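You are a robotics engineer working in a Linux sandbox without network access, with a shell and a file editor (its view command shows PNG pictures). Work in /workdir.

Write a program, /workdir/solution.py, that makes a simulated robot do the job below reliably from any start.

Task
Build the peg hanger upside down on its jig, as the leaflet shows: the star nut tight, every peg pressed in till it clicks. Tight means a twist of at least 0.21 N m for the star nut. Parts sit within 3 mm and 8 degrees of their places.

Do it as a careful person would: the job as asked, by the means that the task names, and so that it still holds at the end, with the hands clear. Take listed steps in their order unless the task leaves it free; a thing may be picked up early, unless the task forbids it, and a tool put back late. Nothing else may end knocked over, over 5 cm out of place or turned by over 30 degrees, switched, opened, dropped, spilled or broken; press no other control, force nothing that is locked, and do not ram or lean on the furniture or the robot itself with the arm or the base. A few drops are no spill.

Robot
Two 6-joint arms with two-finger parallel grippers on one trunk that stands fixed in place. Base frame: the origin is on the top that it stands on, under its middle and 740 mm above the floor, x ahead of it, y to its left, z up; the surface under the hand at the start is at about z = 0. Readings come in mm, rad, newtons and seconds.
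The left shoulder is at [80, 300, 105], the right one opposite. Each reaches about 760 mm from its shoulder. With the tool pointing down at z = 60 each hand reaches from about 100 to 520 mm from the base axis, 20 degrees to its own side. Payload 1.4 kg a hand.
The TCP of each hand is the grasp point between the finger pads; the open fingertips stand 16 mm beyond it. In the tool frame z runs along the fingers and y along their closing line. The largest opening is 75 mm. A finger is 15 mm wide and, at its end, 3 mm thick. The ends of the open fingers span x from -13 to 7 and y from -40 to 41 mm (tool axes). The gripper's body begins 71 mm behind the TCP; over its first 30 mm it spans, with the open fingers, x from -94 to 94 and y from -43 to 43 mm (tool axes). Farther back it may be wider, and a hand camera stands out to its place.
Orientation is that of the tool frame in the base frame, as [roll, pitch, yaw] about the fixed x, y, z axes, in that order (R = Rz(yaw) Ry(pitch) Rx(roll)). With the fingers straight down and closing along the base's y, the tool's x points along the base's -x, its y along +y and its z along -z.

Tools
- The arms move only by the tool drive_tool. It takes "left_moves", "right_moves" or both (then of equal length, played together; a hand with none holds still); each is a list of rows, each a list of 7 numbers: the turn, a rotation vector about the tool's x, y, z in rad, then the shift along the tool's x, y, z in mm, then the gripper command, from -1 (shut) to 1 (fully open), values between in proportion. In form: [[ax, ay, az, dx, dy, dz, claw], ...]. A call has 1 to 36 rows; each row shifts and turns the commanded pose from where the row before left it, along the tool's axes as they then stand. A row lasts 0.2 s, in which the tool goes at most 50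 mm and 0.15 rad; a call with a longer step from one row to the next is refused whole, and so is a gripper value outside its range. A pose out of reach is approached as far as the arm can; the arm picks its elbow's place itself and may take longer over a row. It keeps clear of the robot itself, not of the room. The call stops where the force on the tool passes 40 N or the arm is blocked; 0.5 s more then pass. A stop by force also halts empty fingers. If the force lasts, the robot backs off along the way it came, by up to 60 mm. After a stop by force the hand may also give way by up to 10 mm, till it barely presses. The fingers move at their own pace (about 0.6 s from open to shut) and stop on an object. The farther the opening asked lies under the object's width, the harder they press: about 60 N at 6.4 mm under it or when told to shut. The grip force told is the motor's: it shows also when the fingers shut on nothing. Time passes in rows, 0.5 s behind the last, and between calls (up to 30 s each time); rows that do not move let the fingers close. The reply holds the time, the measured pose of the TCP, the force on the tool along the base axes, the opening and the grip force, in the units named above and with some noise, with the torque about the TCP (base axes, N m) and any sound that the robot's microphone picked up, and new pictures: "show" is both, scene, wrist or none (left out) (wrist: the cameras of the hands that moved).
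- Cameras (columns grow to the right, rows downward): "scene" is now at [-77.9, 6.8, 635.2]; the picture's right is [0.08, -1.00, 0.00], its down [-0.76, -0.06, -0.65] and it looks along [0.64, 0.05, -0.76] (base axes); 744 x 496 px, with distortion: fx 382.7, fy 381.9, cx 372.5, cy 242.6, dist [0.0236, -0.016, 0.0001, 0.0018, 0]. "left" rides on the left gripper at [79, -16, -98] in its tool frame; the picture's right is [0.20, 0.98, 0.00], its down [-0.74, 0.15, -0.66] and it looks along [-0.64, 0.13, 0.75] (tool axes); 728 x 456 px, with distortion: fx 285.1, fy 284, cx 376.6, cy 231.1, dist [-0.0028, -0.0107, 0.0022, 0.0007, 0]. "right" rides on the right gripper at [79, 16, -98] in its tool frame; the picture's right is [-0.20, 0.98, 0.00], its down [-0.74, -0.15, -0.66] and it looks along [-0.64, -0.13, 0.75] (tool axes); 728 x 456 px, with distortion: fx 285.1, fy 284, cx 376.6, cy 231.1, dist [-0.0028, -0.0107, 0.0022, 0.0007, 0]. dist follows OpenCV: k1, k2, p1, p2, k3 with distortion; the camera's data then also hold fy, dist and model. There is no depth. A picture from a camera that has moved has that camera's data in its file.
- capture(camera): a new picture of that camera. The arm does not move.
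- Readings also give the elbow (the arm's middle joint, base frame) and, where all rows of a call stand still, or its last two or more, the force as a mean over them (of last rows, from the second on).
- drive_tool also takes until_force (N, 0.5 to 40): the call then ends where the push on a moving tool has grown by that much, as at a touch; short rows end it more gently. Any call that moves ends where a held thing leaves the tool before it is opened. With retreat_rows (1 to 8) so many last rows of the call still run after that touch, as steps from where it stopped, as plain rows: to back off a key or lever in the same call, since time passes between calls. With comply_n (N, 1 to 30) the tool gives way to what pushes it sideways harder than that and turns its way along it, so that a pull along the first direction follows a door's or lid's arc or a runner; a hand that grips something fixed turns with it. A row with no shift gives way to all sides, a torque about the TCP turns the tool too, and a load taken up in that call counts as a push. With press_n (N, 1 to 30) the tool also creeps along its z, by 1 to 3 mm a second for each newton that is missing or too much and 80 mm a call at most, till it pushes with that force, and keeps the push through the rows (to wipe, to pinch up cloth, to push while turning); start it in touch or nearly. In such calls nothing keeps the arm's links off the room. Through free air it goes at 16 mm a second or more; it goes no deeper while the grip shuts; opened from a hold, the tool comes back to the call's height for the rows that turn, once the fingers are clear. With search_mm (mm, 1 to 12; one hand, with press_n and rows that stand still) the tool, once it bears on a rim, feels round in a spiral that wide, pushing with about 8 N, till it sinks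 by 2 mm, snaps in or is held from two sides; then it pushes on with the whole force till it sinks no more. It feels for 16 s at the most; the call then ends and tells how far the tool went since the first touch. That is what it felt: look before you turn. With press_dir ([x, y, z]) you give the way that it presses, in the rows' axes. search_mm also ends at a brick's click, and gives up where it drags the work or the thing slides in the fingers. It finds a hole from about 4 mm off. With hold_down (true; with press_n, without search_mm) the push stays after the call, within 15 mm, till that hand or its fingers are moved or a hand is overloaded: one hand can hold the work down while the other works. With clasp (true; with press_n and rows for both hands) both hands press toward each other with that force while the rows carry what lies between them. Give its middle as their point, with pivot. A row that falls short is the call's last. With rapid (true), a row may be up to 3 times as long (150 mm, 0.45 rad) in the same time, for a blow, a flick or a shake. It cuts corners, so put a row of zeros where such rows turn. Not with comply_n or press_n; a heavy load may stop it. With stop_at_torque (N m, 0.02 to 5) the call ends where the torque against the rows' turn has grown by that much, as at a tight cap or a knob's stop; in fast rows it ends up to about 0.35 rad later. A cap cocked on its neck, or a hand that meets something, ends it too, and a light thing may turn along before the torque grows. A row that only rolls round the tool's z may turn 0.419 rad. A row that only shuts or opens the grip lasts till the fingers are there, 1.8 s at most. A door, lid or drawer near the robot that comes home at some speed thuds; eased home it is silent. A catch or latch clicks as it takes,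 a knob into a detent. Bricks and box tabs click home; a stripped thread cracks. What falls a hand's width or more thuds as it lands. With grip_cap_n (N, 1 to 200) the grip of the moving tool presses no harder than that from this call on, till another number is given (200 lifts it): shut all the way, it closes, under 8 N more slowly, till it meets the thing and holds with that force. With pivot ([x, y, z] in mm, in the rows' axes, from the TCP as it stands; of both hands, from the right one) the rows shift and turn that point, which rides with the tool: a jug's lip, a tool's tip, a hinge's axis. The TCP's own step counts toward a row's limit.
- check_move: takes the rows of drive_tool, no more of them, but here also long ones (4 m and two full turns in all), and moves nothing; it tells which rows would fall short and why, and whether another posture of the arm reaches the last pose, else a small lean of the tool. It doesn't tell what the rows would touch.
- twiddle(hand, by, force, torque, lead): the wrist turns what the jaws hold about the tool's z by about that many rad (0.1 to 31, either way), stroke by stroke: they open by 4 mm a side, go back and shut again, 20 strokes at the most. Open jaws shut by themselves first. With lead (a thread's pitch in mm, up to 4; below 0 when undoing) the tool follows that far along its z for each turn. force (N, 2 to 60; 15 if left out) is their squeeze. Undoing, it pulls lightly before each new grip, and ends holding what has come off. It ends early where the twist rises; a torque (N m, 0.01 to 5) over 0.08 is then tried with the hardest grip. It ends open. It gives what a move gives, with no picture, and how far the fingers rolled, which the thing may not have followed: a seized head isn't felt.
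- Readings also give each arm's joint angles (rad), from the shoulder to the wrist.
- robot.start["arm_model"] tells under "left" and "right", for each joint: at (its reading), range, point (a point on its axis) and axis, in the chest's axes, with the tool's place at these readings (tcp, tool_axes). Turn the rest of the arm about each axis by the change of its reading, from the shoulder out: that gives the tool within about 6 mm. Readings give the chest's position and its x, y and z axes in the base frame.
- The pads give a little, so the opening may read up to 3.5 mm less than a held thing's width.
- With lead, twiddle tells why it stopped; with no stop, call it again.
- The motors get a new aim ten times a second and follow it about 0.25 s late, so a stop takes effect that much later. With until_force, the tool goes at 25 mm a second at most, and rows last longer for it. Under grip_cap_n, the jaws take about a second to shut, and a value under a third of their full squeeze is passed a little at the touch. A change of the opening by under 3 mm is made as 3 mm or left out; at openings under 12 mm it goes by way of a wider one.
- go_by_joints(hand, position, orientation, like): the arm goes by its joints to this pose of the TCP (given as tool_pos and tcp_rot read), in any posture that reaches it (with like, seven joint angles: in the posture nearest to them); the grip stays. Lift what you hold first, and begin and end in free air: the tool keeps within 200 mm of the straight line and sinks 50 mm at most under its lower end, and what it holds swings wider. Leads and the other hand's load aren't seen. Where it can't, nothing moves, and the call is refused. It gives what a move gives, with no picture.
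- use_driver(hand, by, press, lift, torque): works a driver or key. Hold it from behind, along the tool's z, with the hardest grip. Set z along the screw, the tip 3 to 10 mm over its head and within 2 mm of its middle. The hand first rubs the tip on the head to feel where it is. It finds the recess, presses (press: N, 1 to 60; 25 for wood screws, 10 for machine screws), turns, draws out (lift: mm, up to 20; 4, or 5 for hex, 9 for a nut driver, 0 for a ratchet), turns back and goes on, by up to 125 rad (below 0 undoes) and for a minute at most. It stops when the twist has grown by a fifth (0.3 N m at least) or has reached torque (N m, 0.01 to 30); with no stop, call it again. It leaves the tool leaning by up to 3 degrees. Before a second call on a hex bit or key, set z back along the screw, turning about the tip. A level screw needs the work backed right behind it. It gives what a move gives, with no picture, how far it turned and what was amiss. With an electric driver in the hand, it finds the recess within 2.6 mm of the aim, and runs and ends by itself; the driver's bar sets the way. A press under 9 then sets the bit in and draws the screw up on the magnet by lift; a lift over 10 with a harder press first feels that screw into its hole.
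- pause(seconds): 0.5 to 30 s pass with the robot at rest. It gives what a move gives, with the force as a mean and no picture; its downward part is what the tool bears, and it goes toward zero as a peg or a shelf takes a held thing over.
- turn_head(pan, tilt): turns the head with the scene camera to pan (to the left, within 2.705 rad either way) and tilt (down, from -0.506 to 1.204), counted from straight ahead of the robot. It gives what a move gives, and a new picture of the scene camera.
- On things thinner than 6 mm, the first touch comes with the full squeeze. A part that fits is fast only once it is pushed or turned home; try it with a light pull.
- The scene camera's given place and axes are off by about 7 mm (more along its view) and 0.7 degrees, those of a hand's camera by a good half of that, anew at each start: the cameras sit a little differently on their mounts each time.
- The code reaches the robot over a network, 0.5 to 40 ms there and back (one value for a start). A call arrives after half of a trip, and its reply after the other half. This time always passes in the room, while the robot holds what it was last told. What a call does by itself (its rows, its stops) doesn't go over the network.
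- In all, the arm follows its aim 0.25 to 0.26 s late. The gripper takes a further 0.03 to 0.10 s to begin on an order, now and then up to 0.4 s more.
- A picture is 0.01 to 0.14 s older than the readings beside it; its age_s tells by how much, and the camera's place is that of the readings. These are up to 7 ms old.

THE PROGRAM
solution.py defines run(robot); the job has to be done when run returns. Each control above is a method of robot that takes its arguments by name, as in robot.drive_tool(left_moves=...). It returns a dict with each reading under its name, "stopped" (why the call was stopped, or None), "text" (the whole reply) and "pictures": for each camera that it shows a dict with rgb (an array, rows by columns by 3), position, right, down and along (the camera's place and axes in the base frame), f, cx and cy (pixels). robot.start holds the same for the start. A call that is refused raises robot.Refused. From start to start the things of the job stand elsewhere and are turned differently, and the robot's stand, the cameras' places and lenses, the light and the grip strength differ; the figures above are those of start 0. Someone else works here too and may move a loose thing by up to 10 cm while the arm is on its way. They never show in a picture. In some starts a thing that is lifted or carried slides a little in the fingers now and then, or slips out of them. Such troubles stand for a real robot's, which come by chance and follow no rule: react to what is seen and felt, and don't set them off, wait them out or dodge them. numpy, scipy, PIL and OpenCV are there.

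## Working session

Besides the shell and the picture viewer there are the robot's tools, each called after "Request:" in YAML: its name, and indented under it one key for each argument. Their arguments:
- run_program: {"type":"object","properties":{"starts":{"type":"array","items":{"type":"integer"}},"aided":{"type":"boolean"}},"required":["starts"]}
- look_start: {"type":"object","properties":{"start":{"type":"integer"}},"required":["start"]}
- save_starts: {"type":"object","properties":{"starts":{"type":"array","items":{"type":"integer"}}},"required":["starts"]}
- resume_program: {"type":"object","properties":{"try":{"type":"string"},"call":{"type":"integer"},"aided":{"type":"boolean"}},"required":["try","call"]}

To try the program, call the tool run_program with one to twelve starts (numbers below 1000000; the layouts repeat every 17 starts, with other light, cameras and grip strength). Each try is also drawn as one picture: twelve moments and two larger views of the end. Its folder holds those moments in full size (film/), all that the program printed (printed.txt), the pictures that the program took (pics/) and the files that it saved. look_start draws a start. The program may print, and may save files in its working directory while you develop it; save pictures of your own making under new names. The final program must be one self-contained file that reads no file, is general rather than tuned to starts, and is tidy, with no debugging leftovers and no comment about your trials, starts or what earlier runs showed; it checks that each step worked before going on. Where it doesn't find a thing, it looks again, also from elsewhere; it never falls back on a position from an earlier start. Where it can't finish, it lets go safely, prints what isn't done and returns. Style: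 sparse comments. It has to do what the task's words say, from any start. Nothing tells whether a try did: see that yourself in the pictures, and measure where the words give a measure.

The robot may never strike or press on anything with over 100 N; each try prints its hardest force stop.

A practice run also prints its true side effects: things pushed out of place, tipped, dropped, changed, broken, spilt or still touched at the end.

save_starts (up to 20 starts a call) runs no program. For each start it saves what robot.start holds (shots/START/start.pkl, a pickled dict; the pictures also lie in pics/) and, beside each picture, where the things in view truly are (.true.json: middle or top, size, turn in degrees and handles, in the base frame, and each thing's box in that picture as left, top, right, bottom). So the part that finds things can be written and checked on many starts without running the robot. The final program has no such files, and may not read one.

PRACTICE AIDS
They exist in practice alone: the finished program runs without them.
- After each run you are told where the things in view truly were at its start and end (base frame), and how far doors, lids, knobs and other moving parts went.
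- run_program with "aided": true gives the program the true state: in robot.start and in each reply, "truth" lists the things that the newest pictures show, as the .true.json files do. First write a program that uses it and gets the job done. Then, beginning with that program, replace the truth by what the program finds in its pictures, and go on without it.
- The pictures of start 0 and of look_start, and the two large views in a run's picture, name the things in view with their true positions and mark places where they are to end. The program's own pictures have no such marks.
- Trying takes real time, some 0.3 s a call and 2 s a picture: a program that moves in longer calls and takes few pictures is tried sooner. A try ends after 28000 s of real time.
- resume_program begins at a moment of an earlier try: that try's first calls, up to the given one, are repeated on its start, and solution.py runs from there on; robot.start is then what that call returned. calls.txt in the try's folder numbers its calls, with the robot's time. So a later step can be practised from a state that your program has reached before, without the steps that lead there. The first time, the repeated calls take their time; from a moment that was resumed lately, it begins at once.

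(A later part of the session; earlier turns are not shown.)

View /tmp/o.png

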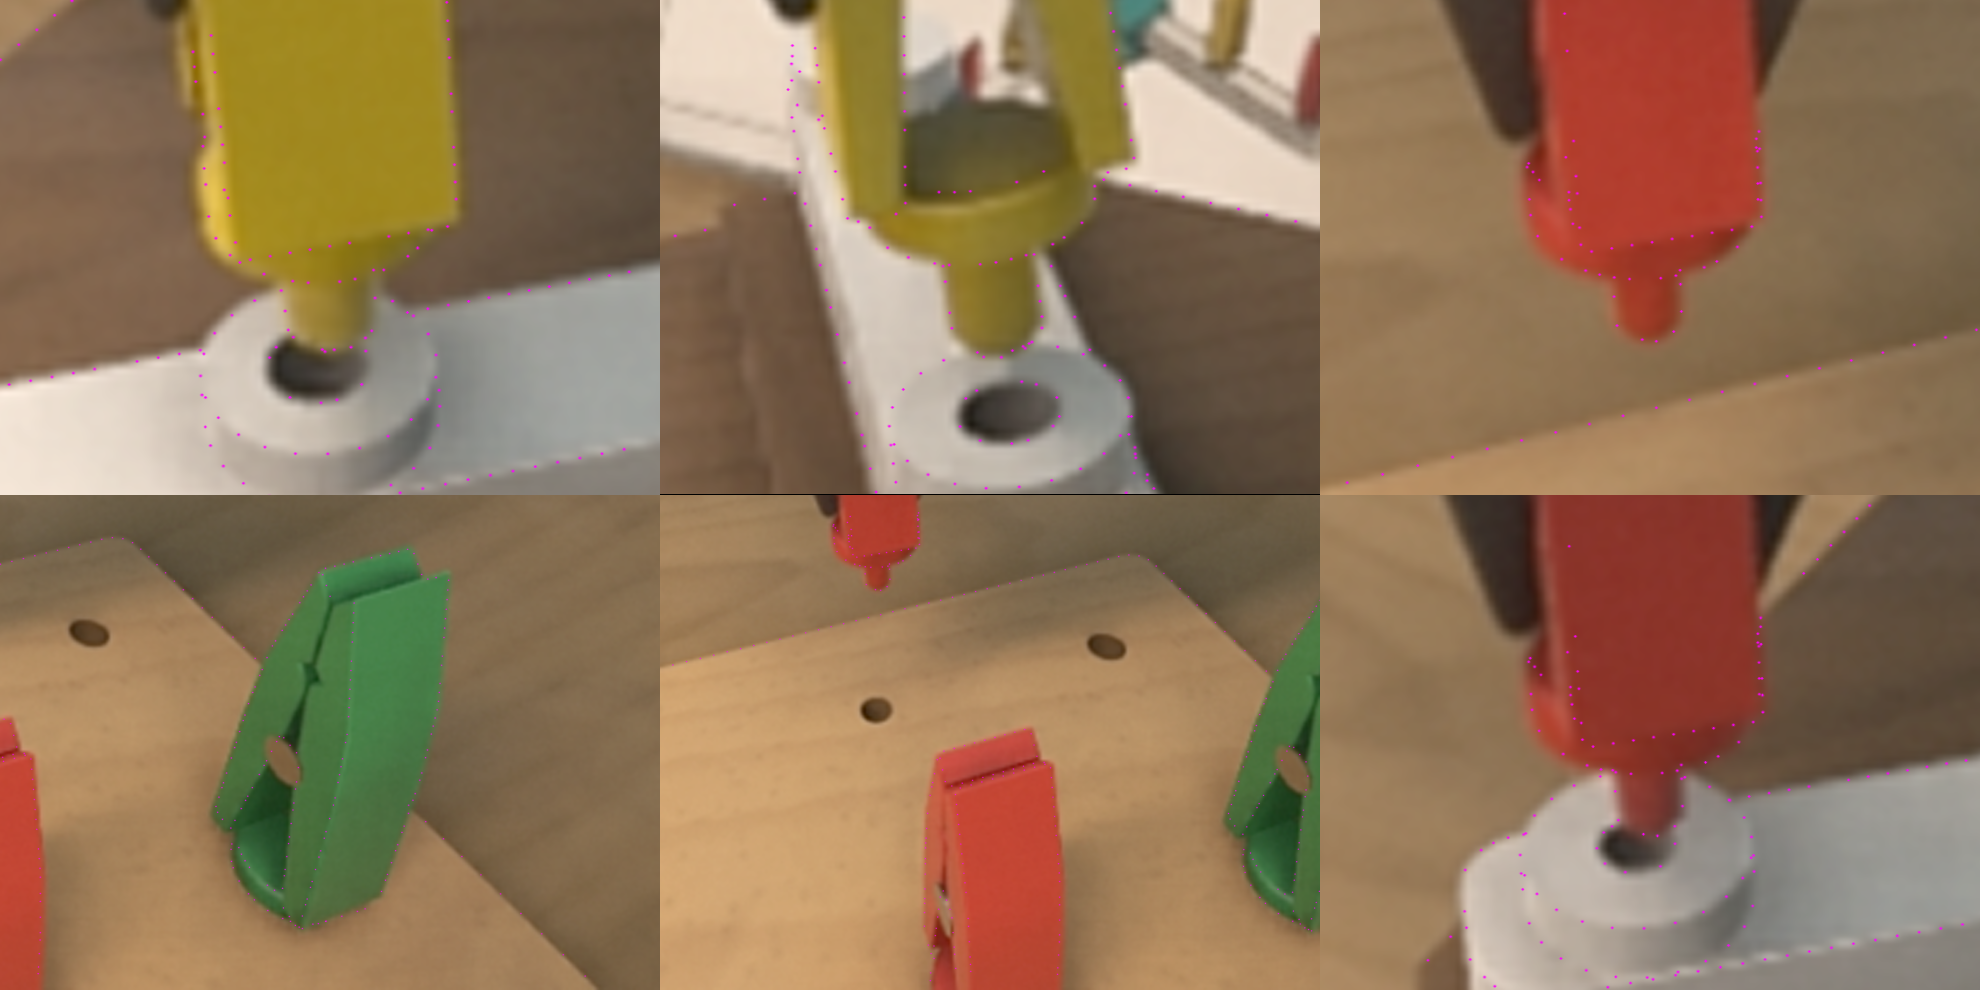

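```bash
cd /workdir && ls && wc -l src/*.py dev/*.py && cat src/a_geom.py src/b_shapes.py
```

```text
build.sh
dev
pics
runs
shots
solution.py
src
start0
   172 src/a_geom.py
   219 src/b_shapes.py
   310 src/c_vision.py
   279 src/d_arm.py
   159 src/e_plan.py
   292 src/f_eyes.py
   324 src/g_job.py
    45 dev/base0.py
    45 dev/bundle.py
    13 dev/crop.py
    16 dev/e1.py
    21 dev/e2.py
    15 dev/e3.py
    29 dev/e4.py
    18 dev/e5.py
    28 dev/e6.py
    13 dev/e7.py
    21 dev/e8.py
    62 dev/kin.py
    34 dev/kin0.py
    67 dev/models.py
    15 dev/mont.py
    33 dev/p1.py
    84 dev/trace.py
    18 dev/util.py
    43 dev/vu.py
  2375 total
"""Builds the peg hanger on its jig. Lengths are in mm, angles in rad, poses are 4 x 4 matrices."""
import copy
import functools
import itertools
import re

import cv2
import numpy as np
from scipy.optimize import linear_sum_assignment
from scipy.spatial import ConvexHull
from scipy.spatial.transform import Rotation

DEG = np.pi / 180
UP = np.array([0., 0, 1])
HANDS = ('left', 'right')


# ---------------------------------------------------------------- geometry

def rx(a):
    c, s = np.cos(a), np.sin(a)
    return np.array([[1, 0, 0], [0, c, -s], [0, s, c]])


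def ry(a):
    c, s = np.cos(a), np.sin(a)
    return np.array([[c, 0, s], [0, 1, 0], [-s, 0, c]])


def rz(a):
    c, s = np.cos(a), np.sin(a)
    return np.array([[c, -s, 0], [s, c, 0], [0, 0, 1]])


def pose(p=(0, 0, 0), R=None):
    T = np.eye(4)
    T[:3, 3] = p
    if R is not None:
        T[:3, :3] = R
    return T


def inv(T):
    return pose(-T[:3, :3].T @ T[:3, 3], T[:3, :3].T)


def apply(T, X):
    return np.asarray(X, float) @ T[:3, :3].T + T[:3, 3]


def shifted(T, d):
    return pose(T[:3, 3] + d, T[:3, :3])


def rotvec(R):
    return Rotation.from_matrix(R).as_rotvec()


def rotmat(v):
    return cv2.Rodrigues(np.asarray(v, float))[0]


def nudged(T, v):
    """T moved by v = (shift, turn), given in its own axes."""
    return T @ pose(v[:3], rotmat(v[3:]))


def offset(A, B):
    """The v for which nudged(A, v) is B."""
    D = inv(A) @ B
    return np.r_[D[:3, 3], rotvec(D[:3, :3])]


def apart(A, B):
    """The shift and the turn from A to B, in the room's axes."""
    return np.r_[B[:3, 3] - A[:3, 3], rotvec(B[:3, :3] @ A[:3, :3].T)]


def blend(A, B, s):
    return nudged(A, s * offset(A, B))


def wrap(a, period=2 * np.pi):
    return (a + period / 2) % period - period / 2


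def yaw_of(T):
    return np.arctan2(T[1, 0] - T[0, 1], T[0, 0] + T[1, 1])


def tilt_of(T):
    return np.arccos(np.clip(T[2, 2], -1, 1))


def upright(x, y, z=0., yaw=0.):
    return pose((x, y, z), rz(yaw))


def unit(v):
    v = np.asarray(v, float)
    return v / np.maximum(np.linalg.norm(v, axis=-1, keepdims=True), 1e-12)


def norm(v):
    return np.linalg.norm(v, axis=-1)


# ---------------------------------------------------------------- arm kinematics

BASE = {'left': np.array([60., 300, 0]), 'right': np.array([60., -300, 0])}
SIDE = {'left': 1., 'right': -1.}
FLIP = np.diag([-1., 1, -1])
Q_LOW = np.array([-2.55, -1.535, -1.08, -3.106, -1.535, -2.059])
Q_HIGH = np.array([2.55, 2.059, 1.483, -0.035, 1.535, 2.059])
STIFFNESS = np.array([80., 80, 80, 10, 10, 10])
UPPER, FORE, FORE_ANGLE = 264., np.hypot(245, 60), np.arctan2(245, 60)


def chain(hand, q):
    """A point and the axis of each joint, and the pose of the TCP."""
    R = rz(q[0])
    points, axes = [BASE[hand]], [UP]
    p = BASE[hand] + R @ [20, 0, 105]
    for i, link in ((1, [0, 0, UPPER]), (2, [245, 0, 60]), (3, [0, 0, -74])):
        points.append(p)
        axes.append(R[:, 1])
        R = R @ ry(q[i])
        p = p + R @ link
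    points += [p, p]
    axes.append(R[:, 0])
    R = R @ rx(q[4])
    axes.append(R[:, 2])
    R = R @ rz(q[5])
    return np.array(points), np.array(axes), pose(p + R @ [-44, 0, -166.3], R @ FLIP)


def forward(hand, q):
    return chain(hand, q)[2]


def jacobian(hand, q, at=None):
    points, axes, T = chain(hand, q)
    return np.vstack([np.cross(axes, (T[:3, 3] if at is None else at) - points).T, axes.T])


def inverse(hand, T):
    """Joint angles for a pose of the TCP; beyond reach the elbow's angle comes out past its limit."""
    w = apply(T, [-44, 0, -166.3]) - BASE[hand]
    q1 = np.arctan2(w[1], w[0])
    M = rz(-q1) @ T[:3, :3] @ FLIP
    pitch = np.arctan2(M[0, 2], M[2, 2])
    x = np.hypot(w[0], w[1]) - 20 + 74 * np.sin(pitch)
    z = w[2] - 105 + 74 * np.cos(pitch)
    c = (x * x + z * z - UPPER ** 2 - FORE ** 2) / (2 * UPPER * FORE)
    bend = np.arccos(np.clip(c, -1, 1)) - max(c - 1, 0)
    q2 = np.arctan2(x, z) - np.arctan2(FORE * np.sin(bend), UPPER + FORE * np.cos(bend))
    q3 = bend - FORE_ANGLE
    return np.array([q1, q2, q3, pitch - q2 - q3, np.arcsin(np.clip(-M[1, 2], -1, 1)), np.arctan2(M[1, 0], M[1, 1])])


def press_lead(hand, q):
    """How far the joints' commands have to lead for each newton with which the TCP presses down."""
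    return -jacobian(hand, q)[2] / 1000 / STIFFNESS


def joint_room(q):
    return min(np.min(q - Q_LOW), np.min(Q_HIGH - q))


def pointing(heading, lean):
    """Tool axes with the fingers leaning from straight down toward the heading, closing level."""
    return rz(heading) @ ry(-lean) @ FLIP


# ---------------------------------------------------------------- shapes of the parts

def ring(r, count, centre=(0, 0)):
    a = np.arange(count) * 2 * np.pi / count
    return np.c_[r * np.cos(a), r * np.sin(a)] + centre


def rounded(x0, x1, y0, y1, r, count=4):
    a = np.linspace(0, np.pi / 2, count + 1)
    corners = ((x1 - r, y1 - r), (x0 + r, y1 - r), (x0 + r, y0 + r), (x1 - r, y0 + r))
    return np.vstack([np.c_[np.cos(a + k * np.pi / 2), np.sin(a + k * np.pi / 2)] * r + c for k, c in enumerate(corners)])


def oblong(x0, x1, y0, y1):
    return np.array([[x1, y1], [x0, y1], [x0, y0], [x1, y0]], float)


def at_level(outline, z):
    return np.c_[outline, np.full(len(outline), z)]


class Shape:
    """Points along the edges of a part, and the convex solids that hide what lies behind them."""
    PLANES = 18

    def __init__(self, colour, spacing=1.5):
        self.colour, self.step = colour, spacing
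        self.rows, self.hulls, self.blocks = [], [], []

    def edge(self, a, b, n1, n2, T, weight=1., inner=0):
        length = norm(b - a)
        count = max(1, round(length / self.step + 0.013))
        if weight > 0:
            smooth = np.dot(n1, n2) > 0.85
            rest = np.r_[T[:3, :3] @ (b - a) / length, T[:3, :3] @ n1, T[:3, :3] @ n2, smooth, length / count, weight, inner]
            s = (np.arange(count)[:, None] + 0.5) / count
            self.rows.append(np.c_[apply(T, a + s * (b - a)), np.tile(rest, (count, 1))])

    def solid(self, corners, T=np.eye(4)):
        self.hulls.append(apply(T, corners))

    def loft(self, loops, T=np.eye(4), foot=1., top=1., weight=1.):
        """Edges of a closed skin over anticlockwise loops of points, from the lowest up."""
        loops = np.array(loops)
        ahead = np.roll(loops, -1, 1)
        sides = unit(np.cross(ahead[1:] - loops[:-1], loops[1:] - ahead[:-1]))
        faces = np.concatenate([np.broadcast_to(-UP, sides[:1].shape), sides, np.broadcast_to(UP, sides[:1].shape)])
        for k, i in itertools.product(range(len(loops)), range(loops.shape[1])):
            part = foot if k == 0 else top if k == len(loops) - 1 else 1
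            self.edge(loops[k, i], ahead[k, i], faces[k, i], faces[k + 1, i], T, weight * part)
            if k:
                self.edge(loops[k - 1, i], loops[k, i], sides[k - 1, i - 1], sides[k - 1, i], T, weight)

    def prism(self, outline, z0, z1, T=np.eye(4), solid=None, **weights):
        self.loft([at_level(outline, z0), at_level(outline, z1)], T, **weights)
        solid = outline if solid is None else solid
        if len(solid):
            self.solid(np.vstack([at_level(solid, z0), at_level(solid, z1)]), T)

    def lathe(self, profile, centre=(0, 0), T=np.eye(4), **weights):
        """A round body from (radius, z) pairs."""
        wide = max(r for r, _ in profile)
        count = 24 if wide < 14 else 96
        self.loft([at_level(ring(r * (1 + 3.3 / count ** 2), count, centre), z) for r, z in profile], T, **weights)
        (r0, z0), (r1, z1) = profile[0], profile[-1]
        z1 -= (wide - r1) / 2
        self.solid(np.vstack([at_level(ring(wide, 16, centre), z) for z in (z0 + (wide - r0) / 2, z1)]), T)

    def hole(self, r, z, centre=(0, 0), T=np.eye(4), weight=1.):
        rim = at_level(ring(r * 1.008, 20, centre), z)
        for a, b in zip(rim, np.roll(rim, -1, 0)):
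            self.edge(a, b, UP, unit(np.r_[centre, z] - (a + b) / 2), T, weight, inner=1)

    def block(self, x0, x1, half, z0, z1, corner=0., T=np.eye(4)):
        """A box with rounded upright edges that the arms have to keep clear of."""
        self.blocks.append((T @ pose(((x0 + x1) / 2, 0, (z0 + z1) / 2)), ((x1 - x0) / 2, half, (z1 - z0) / 2, corner)))

    def post(self, r, z0, z1, x=0., T=np.eye(4)):
        self.block(x - r, x + r, r, z0, z1, r, T)

    def done(self, balls=()):
        self.balls = np.array(balls, float).reshape(-1, 4)
        self.corners = np.vstack(self.hulls)
        self.middle = (self.corners.min(0) + self.corners.max(0)) / 2
        rows = np.vstack(self.rows)
        self.points, self.tangents, self.normal1, self.normal2 = (rows[:, k:k + 3] for k in (0, 3, 6, 9))
        self.smooth, self.spacing, self.weight, self.inner = rows[:, 12] > 0, rows[:, 13], rows[:, 14], rows[:, 15]
        self.rank = np.arange(len(rows)) * 0.618034 % 1
        planes = []
        for corners in self.hulls:
            eq = np.unique(ConvexHull(corners).equations.round(6), axis=0)
            planes.append(np.resize(eq, (self.PLANES, 4)) + [0, 0, 0, 0.2])
        centres = np.array([(c.min(0) + c.max(0)) / 2 for c in self.hulls])
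        self.solids = np.array(planes), centres, np.array([norm(c - m).max() for c, m in zip(self.hulls, centres)])
        return self


JIG_Z, PLATE_Z, STUD_Z, PIN_AT, PIN_HEIGHT = 88.2, 93., 139.3, 27., 12.1
BAR_TOP, SOCKET_TOP, SOCKET_AT = 13.4, 17.6, {'yellow': 63.1, 'red': 123.2}
DISC_TOP, NUT_TOP, STEM = 17.8, 32.7, 10.
NUT_SEAT, PITCH = PLATE_Z + BAR_TOP + DISC_TOP + .9, 1.25
PEG_HEIGHT = {'yellow': 65.2, 'red': 48.8, 'green': 57.1}
PEG_WIDTH = {'yellow': 13.1, 'red': 11., 'green': 12.}
STEM_RADIUS = {'yellow': 2.95, 'red': 2.2, 'green': 3.7}
STAND_TOP, STAND_PITCH = 15., 52.
QUARTERS = [upright(0, 0, 0, k * np.pi / 2) for k in range(4)]


def hub_shape():
    s = Shape('teal')
    s.lathe([(43.75, PLATE_Z - 4.6), (43.75, PLATE_Z)], foot=.3)
    s.lathe([(3.7, PLATE_Z), (3.7, STUD_Z - 1.2), (2.7, STUD_Z)], foot=.3)
    s.post(44, JIG_Z, PLATE_Z)
    s.post(4, PLATE_Z, STUD_Z)
    for T in QUARTERS:
        top = PLATE_Z + PIN_HEIGHT
        s.lathe([(2.8, PLATE_Z), (2.8, top - 1), (2, top)], (PIN_AT, 0), T, foot=.5)
        for y0, y1 in ((9.35, 12), (-12, -9.35)):
            s.prism(oblong(31.85, 41.05, y0, y1), PLATE_Z, PLATE_Z + 8.3, T, foot=.5)
        s.post(3, PLATE_Z, top, PIN_AT, T)
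        s.block(32, 41, 12, PLATE_Z, PLATE_Z + 8.3, T=T)
    return s.done()


def jig_shape():
    s, askew = Shape('wood', 3), upright(0, 0, 0, np.pi / 4)
    outline = np.vstack([apply(askew @ T, [[130.4, -102.3, 0], [130.4, 102.3, 0]])[:, :2] for T in QUARTERS])
    s.prism(outline, JIG_Z - 14, JIG_Z, foot=.3, weight=.5)
    s.block(-131, 131, 131, 0, JIG_Z, 40, askew)
    for T in QUARTERS:
        s.prism(oblong(65.25, 159.9, -13.65, 13.65), JIG_Z, PLATE_Z - .15, T, foot=.3, weight=.5)
        s.block(65, 160, 14, JIG_Z, PLATE_Z, T=T)
    return s.done()


def bar_shape():
    s = Shape('white')
    s.prism(rounded(-11.15, 135, -8, 8, 4.4, 3), 0, BAR_TOP, foot=.5)
    s.hole(3.5, BAR_TOP, weight=2)
    for colour, x in SOCKET_AT.items():
        s.lathe([(7.85, BAR_TOP), (7.85, SOCKET_TOP)], (x, 0), foot=.3)
        s.hole(STEM_RADIUS[colour] + .45, SOCKET_TOP, (x, 0), weight=2)
    s.block(-11, 135, 8, 0, SOCKET_TOP, 4)
    return s.done([(x, 0, 8, 10) for x in np.linspace(-3, 127, 12)])


def disc_shape():
    s = Shape('teal')
    s.lathe([(40, 0), (40, 4.6)], foot=.5)
    s.lathe([(13, 4.6), (13, DISC_TOP)], foot=.5)
    s.hole(4.45, DISC_TOP, weight=2)
    s.post(40, 0, 5)
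    s.post(13, 5, DISC_TOP)
    return s.done([(x, y, 3, 6) for x, y in np.vstack([ring(35, 18), ring(22, 10)])] + [(0, 0, 9, 12)])


def nut_shape():
    s = Shape('white', 1.2)
    star = 16.78 + np.cos(np.arange(72) * np.pi / 6)[:, None]
    s.loft([at_level(ring(1, 72) * (star - cut), z) for cut, z in ((0, 0), (0, 19.1), (1, 20.1))], foot=.5)
    s.solid(np.vstack([at_level(ring(17.2, 6), z) for z in (0, 19.8)]))
    s.lathe([(8.95, 20.1), (8.95, NUT_TOP)], foot=.3)
    s.hole(4.15, NUT_TOP, weight=2)
    s.post(18, 0, 20.3)
    s.post(9, 20.3, NUT_TOP)
    return s.done([(x, y, 9, 11) for x, y in ring(9, 6)] + [(0, 0, 25, 10)])


def peg_shape(colour):
    """The origin is under the flange; x stands square on the two flat faces."""
    s, height, half, r = Shape(colour, 1.2), PEG_HEIGHT[colour], PEG_WIDTH[colour] / 2, STEM_RADIUS[colour]
    side = [(y, 4.1 + k * (height - 4.1)) for y, k in ((8.85, 0), (7.55, .48), (6.3, .69), (2.4, 1))]
    other = [(-y, z) for y, z in side[::-1]]
    crotch = 4.1 + .49 * (height - 4.1)
    outline = side + [(0, height - 2.7)] + other + [(-5.4, 4.1), (-1.7, crotch), (1.7, crotch), (5.4, 4.1)]
    solid = side[:3] + [(2.4, height - 2.7), (-2.4, height - 2.7)] + other[1:]
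    s.prism(np.array(outline), -half, half, pose(R=np.roll(np.eye(3), 1, 0)), np.array(solid))
    s.lathe([(7.3, 0), (7.3, 5)], foot=.5)
    s.lathe([(r - .7, -STEM), (r, .8 - STEM), (r, 0)], top=0, weight=2)
    s.block(-7, 7, 9, 0, .7 * height)
    s.block(-7, 7, 5, .7 * height, height)
    return s.done([(0, 0, z, 9) for z in np.linspace(7, height - 7, 5)] + [(0, 0, 3 - STEM, 3)])


def stand_shape():
    s = Shape('wood', 3)
    s.prism(rounded(-78, 78, -78, 78, 4.8, 3), 0, STAND_TOP, foot=.3, weight=.5)
    s.block(-78, 78, 78, 0, STAND_TOP)
    return s.done()


SHEET = pose(R=ry(25 * DEG))


def leaflet_shape():
    """The origin is the middle of the sheet's foot; it leans back along x."""
    s = Shape('white', 4)
    s.prism(oblong(0, 3, -210, 210), 0, 297, SHEET, weight=.5)
    s.block(-5, 40, 215, 0, 302, T=SHEET)
    s.block(60, 200, 215, 0, 100)
    return s.done()


def finger_shape(side):
    s = Shape('dark', 2)
    levels = ((-38, -54.1, 4.85, 2.4, 18.3), (-12.9, -31.2, 5, 1.1, 7.7), (13.5, -7, 5.1, -.3, 2.9))
    loops = [at_level(oblong(x0, x1, *sorted((side * y0, side * y1))), z) for z, x0, x1, y0, y1 in levels]
    s.loft(loops, foot=0)
    root = [(x, side * y, z) for x in (-90, 6) for y in (3, 27) for z in (-60, -80)]
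    for corners in (np.vstack(loops[1:]), np.vstack(loops[:2]), np.vstack([loops[0], root])):
        s.solid(corners)
    return s.done()


SHAPES = dict(hub=hub_shape(), jig=jig_shape(), bar=bar_shape(), disc=disc_shape(), nut=nut_shape(),
              stand=stand_shape(), leaflet=leaflet_shape(), **{c: peg_shape(c) for c in PEG_HEIGHT})
FINGERS = {side: finger_shape(side) for side in (1, -1)}
```

```bash
cd /workdir && cat src/c_vision.py
```

```text
# ---------------------------------------------------------------- pictures

def ramp(x, zero, one):
    return np.clip((x - zero) / (one - zero), 0, 1)


def colour_match(rgb, colour):
    """How well each colour (last axis, 0 to 255) fits a material, from 0 to 1."""
    hsv = cv2.cvtColor(np.asarray(rgb, np.float32).reshape(1, -1, 3), cv2.COLOR_RGB2HSV).reshape(rgb.shape)
    h, s, v = hsv[..., 0], hsv[..., 1], hsv[..., 2]

    def hue(middle, half, soft):
        return ramp(np.abs(wrap(h - middle, 360)), half + soft, half)
    if colour == 'teal':
        return hue(178, 12, 8) * ramp(s, .3, .5) * ramp(v, 12, 25)
    if colour == 'white':
        return ramp(s, .42, .28) * ramp(v, 45, 80)
    if colour == 'red':
        return hue(0, 12, 7) * ramp(s, .5, .62) * ramp(v, 25, 45)
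    if colour == 'yellow':
        return hue(50, 8, 5) * ramp(s, .62, .75) * ramp(v, 30, 55)
    if colour == 'green':
        return hue(125, 28, 15) * ramp(s, .25, .4) * ramp(v, 15, 30)
    if colour == 'wood':
        return hue(27, 13, 10) * ramp(s, .2, .35)
    return ramp(v, 130, 70) * ramp(s * v, 45, 25)


class View:
    """One picture, its lens, and the pose of its camera."""

    def __init__(self, picture):
        self.rgb = picture['rgb'].astype(np.float32)
        self.K = np.array([[picture['f'], 0, picture['cx']], [0, picture.get('fy', picture['f']), picture['cy']], [0, 0, 1]])
        self.dist = np.array(picture.get('dist', np.zeros(5)), float)
        axes = np.array([picture['right'], picture['down'], picture['along']]).T
        self.expect(pose(picture['position'], Rotation.from_matrix(axes).as_matrix()))
        self.size = np.array(self.rgb.shape[1::-1])
        self.hidden = np.zeros(self.rgb.shape[:2], bool)
        self.maps = {}

    def expect(self, T, spread=None):
        self.T, self.expected, self.spread = T, T, spread

    def colour(self, name):
        if name not in self.maps:
            self.maps[name] = colour_match(cv2.GaussianBlur(self.rgb, (0, 0), 0.7), name).astype(np.float32)
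        return self.maps[name]

    def pixels(self, X):
        """Pixels of points given in the camera's axes."""
        z = np.maximum(X[..., 2], 1.)
        x, y = X[..., 0] / z, X[..., 1] / z
        k1, k2, p1, p2, k3 = self.dist
        r2 = np.minimum(x * x + y * y, 3.)
        g = 1 + r2 * (k1 + r2 * (k2 + r2 * k3))
        u = x * g + 2 * p1 * x * y + p2 * (r2 + 2 * x * x)
        v = y * g + p1 * (r2 + 2 * y * y) + 2 * p2 * x * y
        return np.stack([u * self.K[0, 0] + self.K[0, 2], v * self.K[1, 1] + self.K[1, 2]], -1)

    def project(self, X):
        return self.pixels(apply(inv(self.T), X))

    def rays(self, uv):
        xy = cv2.undistortPoints(np.asarray(uv, float).reshape(-1, 1, 2), self.K, self.dist).reshape(-1, 2)
        return unit(np.c_[xy, np.ones(len(xy))] @ self.T[:3, :3].T)

    def on_level(self, uv, z):
        d = self.rays(uv)
        return self.T[:3, 3] + d * ((z - self.T[2, 3]) / np.minimum(d[:, 2], -1e-3))[:, None]

    def shows(self, uv, border=3):
        ok = np.all((uv > border) & (uv < self.size - 1 - border), -1)
        ij = np.clip(uv, 0, self.size - 1).round().astype(int)
        return ok & ~self.hidden[ij[..., 1], ij[..., 0]]

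    def outline(self, hulls, grow=0):
        """The pixels that convex solids cover; their corners are given in the camera's axes."""
        mask = np.zeros(self.hidden.shape, np.uint8)
        for X in hulls:
            if X[:, 2].min() > 5:
                cv2.fillConvexPoly(mask, cv2.convexHull(np.round(self.pixels(X) * 8).astype(np.int32)), 1, shift=3)
        return cv2.dilate(mask, cv2.getStructuringElement(cv2.MORPH_ELLIPSE, (2 * grow + 1,) * 2)) > 0

    def covered_by(self, bodies, grow=0):
        return self.outline([apply(b.in_camera(self), X) for b in bodies for X in b.shape.hulls], grow)

    def hide_balls(self, balls):
        mask = self.hidden.astype(np.uint8)
        for X, r in zip(apply(inv(self.T), balls[:, :3]), balls[:, 3]):
            if X[2] > r + 10 and norm(X[:2]) < 1.7 * X[2]:
                size = r * self.K[0, 0] * norm(X) / X[2] ** 2
                cv2.circle(mask, tuple(int(c) for c in self.pixels(X)), int(size) + 2, 1, -1)
        self.hidden = mask > 0


def sample(image, uv):
    uv = uv.astype(np.float32)
    return cv2.remap(image, uv[..., 0], uv[..., 1], cv2.INTER_LINEAR, borderMode=cv2.BORDER_REPLICATE)


# ---------------------------------------------------------------- fitting shapes to edges

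def solids_seen(view, bodies):
    """The bodies' convex solids in the camera's axes: planes, centres and radii."""
    parts = []
    for body in bodies:
        C, (planes, centres, radii) = body.in_camera(view), body.shape.solids
        parts.append((planes @ inv(C), apply(C, centres), radii))
    return [np.concatenate(column) for column in zip(*parts)]


def unhidden(solids, X):
    planes, centres, radii = solids
    free, length = np.ones(len(X), bool), norm(X)
    d = X / length[:, None]
    along = d @ centres.T
    near = (np.sum(centres ** 2, 1) - along ** 2 < radii ** 2) & (along - radii < length[:, None]) & (along + radii > 0)
    i, j = np.nonzero(near)
    if len(i):
        rate = np.einsum('nkc,nc->nk', planes[j, :, :3], d[i])
        t = -planes[j, :, 3] / np.where(np.abs(rate) < 1e-9, 1e-9, rate)
        enter = np.max(np.where(rate < -1e-9, t, 0), 1)
        leave = np.minimum(np.min(np.where(rate >= -1e-9, t, 1e9), 1), length[i])
        free[i[enter < leave]] = False
    return free


class Body:
    """A shape at a pose: in the room, or, if it is held, in the axes of that hand's camera.
    slack holds how far the pose may be off, along and about its own axes."""

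    def __init__(self, shape, T, slack=None, held=False):
        self.shape, self.T, self.expected, self.held = shape, T, T, held
        self.slack = None if slack is None else np.array(slack, float)
        self.support = self.seen = 0.
        self.cov = None

    def found(self, least=15):
        return self.seen >= least and self.support > 0.5

    def in_camera(self, view):
        return self.T if self.held else inv(view.T) @ self.T


def visible_edges(view, body, solids):
    """Indices of the body's edge points that the picture should show, about 3 px apart."""
    e, C = body.shape, body.in_camera(view)
    eye = inv(C)[:3, 3]
    sight = unit(eye - e.points)
    f1, f2 = np.sum(sight * e.normal1, 1), np.sum(sight * e.normal2, 1)
    outline = (f1 > 0) != (f2 > 0)
    narrow = (np.minimum(f1, f2) > 0) & (np.minimum(f1, f2) < 0.1)
    keep = np.where(e.smooth, outline, np.maximum(f1, f2) > 0.03) & ~(narrow & ~e.smooth & (e.inner == 0))
    across = norm(np.cross(sight, e.tangents))
    keep &= (across > 0.3) & (e.rank < across * e.spacing * view.K[0, 0] / norm(eye - e.points) / 3)
    idx = np.nonzero(keep)[0]
    X = apply(C, e.points[idx])
    shown = (X[:, 2] > 15) & view.shows(view.pixels(X))
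    idx = idx[shown][unhidden(solids, X[shown])]
    return idx, outline[idx], (e.normal1 + e.normal2)[idx]


def edge_candidates(view, body, solids, reach):
    """For each visible edge point: its pixel, the direction across the edge, and the likely edges on that line."""
    idx, outline, out = visible_edges(view, body, solids)
    if len(idx) < 3:
        return None
    e, C = body.shape, body.in_camera(view)
    X = apply(C, e.points[idx])
    uv = view.pixels(X)
    along = unit(view.pixels(X + 0.1 * e.tangents[idx] @ C[:3, :3].T) - uv)
    n = along[:, ::-1] * [1, -1]
    rim = e.inner[idx] > 0
    out = np.where(rim[:, None], e.normal2[idx], out)
    n *= np.where(np.sum((view.pixels(X + 0.1 * out @ C[:3, :3].T) - uv) * n, 1) < 0, -1, 1)[:, None]
    steps = np.arange(-reach - 3, reach + 4.)
    line = uv[:, None] + steps[:, None] * n[:, None]
    rgb = sum(sample(view.rgb, line + k * along[:, None]) for k in (-1, 0, 1)) / 3
    slope = (rgb[:, 2:] - rgb[:, :-2]) / 2
    grad = norm(slope)
    mid, low, high = grad[:, 2:-2], grad[:, 1:-3], grad[:, 3:-1]
    where = steps[3:-3] + np.clip(0.5 * (high - low) / np.maximum(2 * mid - low - high, 1e-6), -.5, .5)
    contrast = mid / (norm(rgb[:, 3:-3]) + 40)
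    like = (mid >= low) * (mid > high) * contrast ** 2 / (contrast ** 2 + 0.025 ** 2)
    match = sample(view.colour(e.colour), line)
    inside, outside = np.maximum(match[:, :-6], match[:, 1:-5]), match[:, 6:]
    darker = slope[:, 2:-2].sum(-1) < 0
    like *= np.where(rim[:, None], (0.1 + 0.9 * inside) * darker,
                     np.where(outline[:, None], (0.03 + 0.97 * inside) * (1 - 0.6 * outside),
                              (0.1 + 0.9 * inside) * (0.3 + 0.7 * outside) * 0.6))
    like *= view.shows(line[:, 3:-3], 1)
    best = np.argsort(-like, 1)[:, :4]
    return dict(idx=idx, points=e.points[idx], uv=uv, n=n, weight=e.weight[idx],
                where=np.take_along_axis(where, best, 1), like=np.take_along_axis(like, best, 1))


def edge_pull(view, body, c, sigma):
    """Residuals across the edges, their weights, and their slopes for the body's and the camera's pose."""
    C = body.in_camera(view)
    X = apply(C, c['points'])
    miss = c['where'] - np.sum((view.pixels(X) - c['uv']) * c['n'], 1)[:, None]
    w = c['like'] * np.exp(-0.5 * (miss / sigma) ** 2)
    total = w.sum(1)
    residual = (w * miss).sum(1) / np.maximum(total, 1e-9)
    g = c['n'] * view.K[0, 0] / X[:, 2:]
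    g = np.c_[g, -np.sum(g * X[:, :2], 1) / X[:, 2]]
    own = g @ C[:3, :3]
    return residual, total / (total + 0.08), np.c_[own, np.cross(c['points'], own)], -np.c_[g, np.cross(X, g)]


def fit(view, bodies, reaches=(10, 5, 3), blockers=(), steady=False):
    """Moves the camera and the bodies, as far as their slack lets them, till the shapes lie on the picture's edges."""
    loose = [b for b in bodies if b.slack is not None]
    start = [view.T if steady else view.expected] + [b.expected for b in loose]
    priors = [np.eye(6) * 1e12 if steady else np.linalg.inv(view.spread)]
    priors += [np.diag(b.slack ** -2.) if b.slack.ndim == 1 else np.linalg.inv(b.slack) for b in loose]
    size = 6 * len(start)
    for reach in reaches:
        solids = solids_seen(view, [*bodies, *blockers])
        found = [(b, edge_candidates(view, b, solids, reach)) for b in bodies]
        for sigma in np.geomspace(reach * 0.6, max(reach * 0.2, 0.6), 5):
            H, rhs = np.zeros((size, size)), np.zeros(size)
            for b, c in found:
                if c is None:
                    b.support = b.seen = 0.
                    continue
                residual, w, own, camera = edge_pull(view, b, c, sigma)
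                b.seen, b.support = c['weight'].sum(), np.average(w, weights=c['weight'])
                J = np.zeros((len(w), size))
                if not b.held:
                    J[:, :6] = camera
                if b.slack is not None:
                    k = 6 + 6 * loose.index(b)
                    J[:, k:k + 6] = own
                w = w * c['weight'] / (0.5 + sigma) ** 2
                H += J.T @ (J * w[:, None])
                rhs += J.T @ (w * residual)
            for k, thing in enumerate([view] + loose):
                s = slice(6 * k, 6 * k + 6)
                H[s, s] += priors[k]
                rhs[s] -= priors[k] @ offset(start[k], thing.T)
            cov = np.linalg.inv(H)
            step = cov @ rhs
            for k, thing in list(enumerate([view] + loose))[steady:]:
                thing.T = nudged(thing.T, step[6 * k:6 * k + 6])
                thing.cov = cov[6 * k:6 * k + 6, 6 * k:6 * k + 6]
    return sum(b.support * b.seen for b in bodies)


# ---------------------------------------------------------------- searching a picture

def pattern_scores(view, image, inside, outside, places, yaws):
    """How much more of the image's colour lies at the inside points than at the outside ones, by place and yaw."""
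    image = np.where(view.hidden, 0.3, image).astype(np.float32)
    points, to_camera = np.vstack([inside, outside]), inv(view.T)
    origins = apply(to_camera, places).astype(np.float32)[:, None]
    scores = np.zeros((len(places), len(yaws)))
    for k, yaw in enumerate(yaws):
        uv = view.pixels(origins + (points @ (to_camera[:3, :3] @ rz(yaw)).T).astype(np.float32)).astype(np.float32)
        value = cv2.remap(image, uv[..., 0], uv[..., 1], cv2.INTER_LINEAR, borderValue=0.3)
        scores[:, k] = value[:, :len(inside)].mean(1) - value[:, len(inside):].sum(1) / max(len(outside), 1)
    return scores


def coloured_places(view, image, z, pitch, near, within):
    """Grid points at height z whose pixels have the colour."""
    steps = np.arange(-within, within + 1., pitch)
    X = at_level(np.stack(np.meshgrid(steps, steps), -1).reshape(-1, 2) + near[:2], z)
    C = apply(inv(view.T), X)
    uv = view.pixels(C)
    keep = (C[:, 2] > 30) & (norm(C[:, :2]) < 1.7 * C[:, 2]) & view.shows(uv)
    X, ij = X[keep], uv[keep].round().astype(int)
    X = X[image[ij[:, 1], ij[:, 0]] > 0.4]
    return X[::1 + len(X) // 12000]


def best_places(scores, places, yaws, spacing, count, least):
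    top, found = scores.max(1), []
    while len(found) < count and len(top) and top.max() > least:
        i = top.argmax()
        found.append((upright(*places[i], yaws[scores[i].argmax()]), top[i]))
        top[norm(places - places[i]) < spacing] = -1
    return found


def search(view, shape, rest, near, within, count, yaws, known=None):
    """Likely poses of a shape that lies as in the pose rest, but anywhere and at any of the yaws."""
    corners = apply(rest, shape.corners)
    low, high = corners.min(0), corners.max(0)
    middle = (low + high) / 2
    hull = corners[ConvexHull(corners[:, :2]).vertices, :2] - middle[:2]
    ends = np.roll(hull, -1, 0)
    run = np.r_[0, np.cumsum(norm(ends - hull))]
    at = np.linspace(0, run[-1], 24, endpoint=False)
    rim = np.stack([np.interp(at, run, np.r_[hull[:, k], hull[0, k]]) for k in (0, 1)], 1)
    away = unit(np.roll(rim, -1, 0) - np.roll(rim, 1, 0))[:, ::-1] * [1, -1]
    narrow = (high - low)[:2].min()
    level = low[2] + min(high[2] - low[2], 22) * .55
    inside = at_level(np.vstack([rim - away * min(.3 * narrow, 6), rim[::3] / 2]), 0)
    outside = at_level(rim + away * (4 + (high[2] - low[2]) * .5 if high[2] - low[2] < 35 else 14), 0)
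    image = view.colour(shape.colour) * (1 if known is None else ~known)
    places = coloured_places(view, image, level, 3., near, within)
    if not len(places):
        return []
    scores = pattern_scores(view, image, inside, outside, places, yaws)
    origin = pose(-np.r_[middle[:2], level]) @ rest
    return [T @ origin for T, _ in best_places(scores, places, yaws, max(narrow * .7, 12), count, .3)]
```

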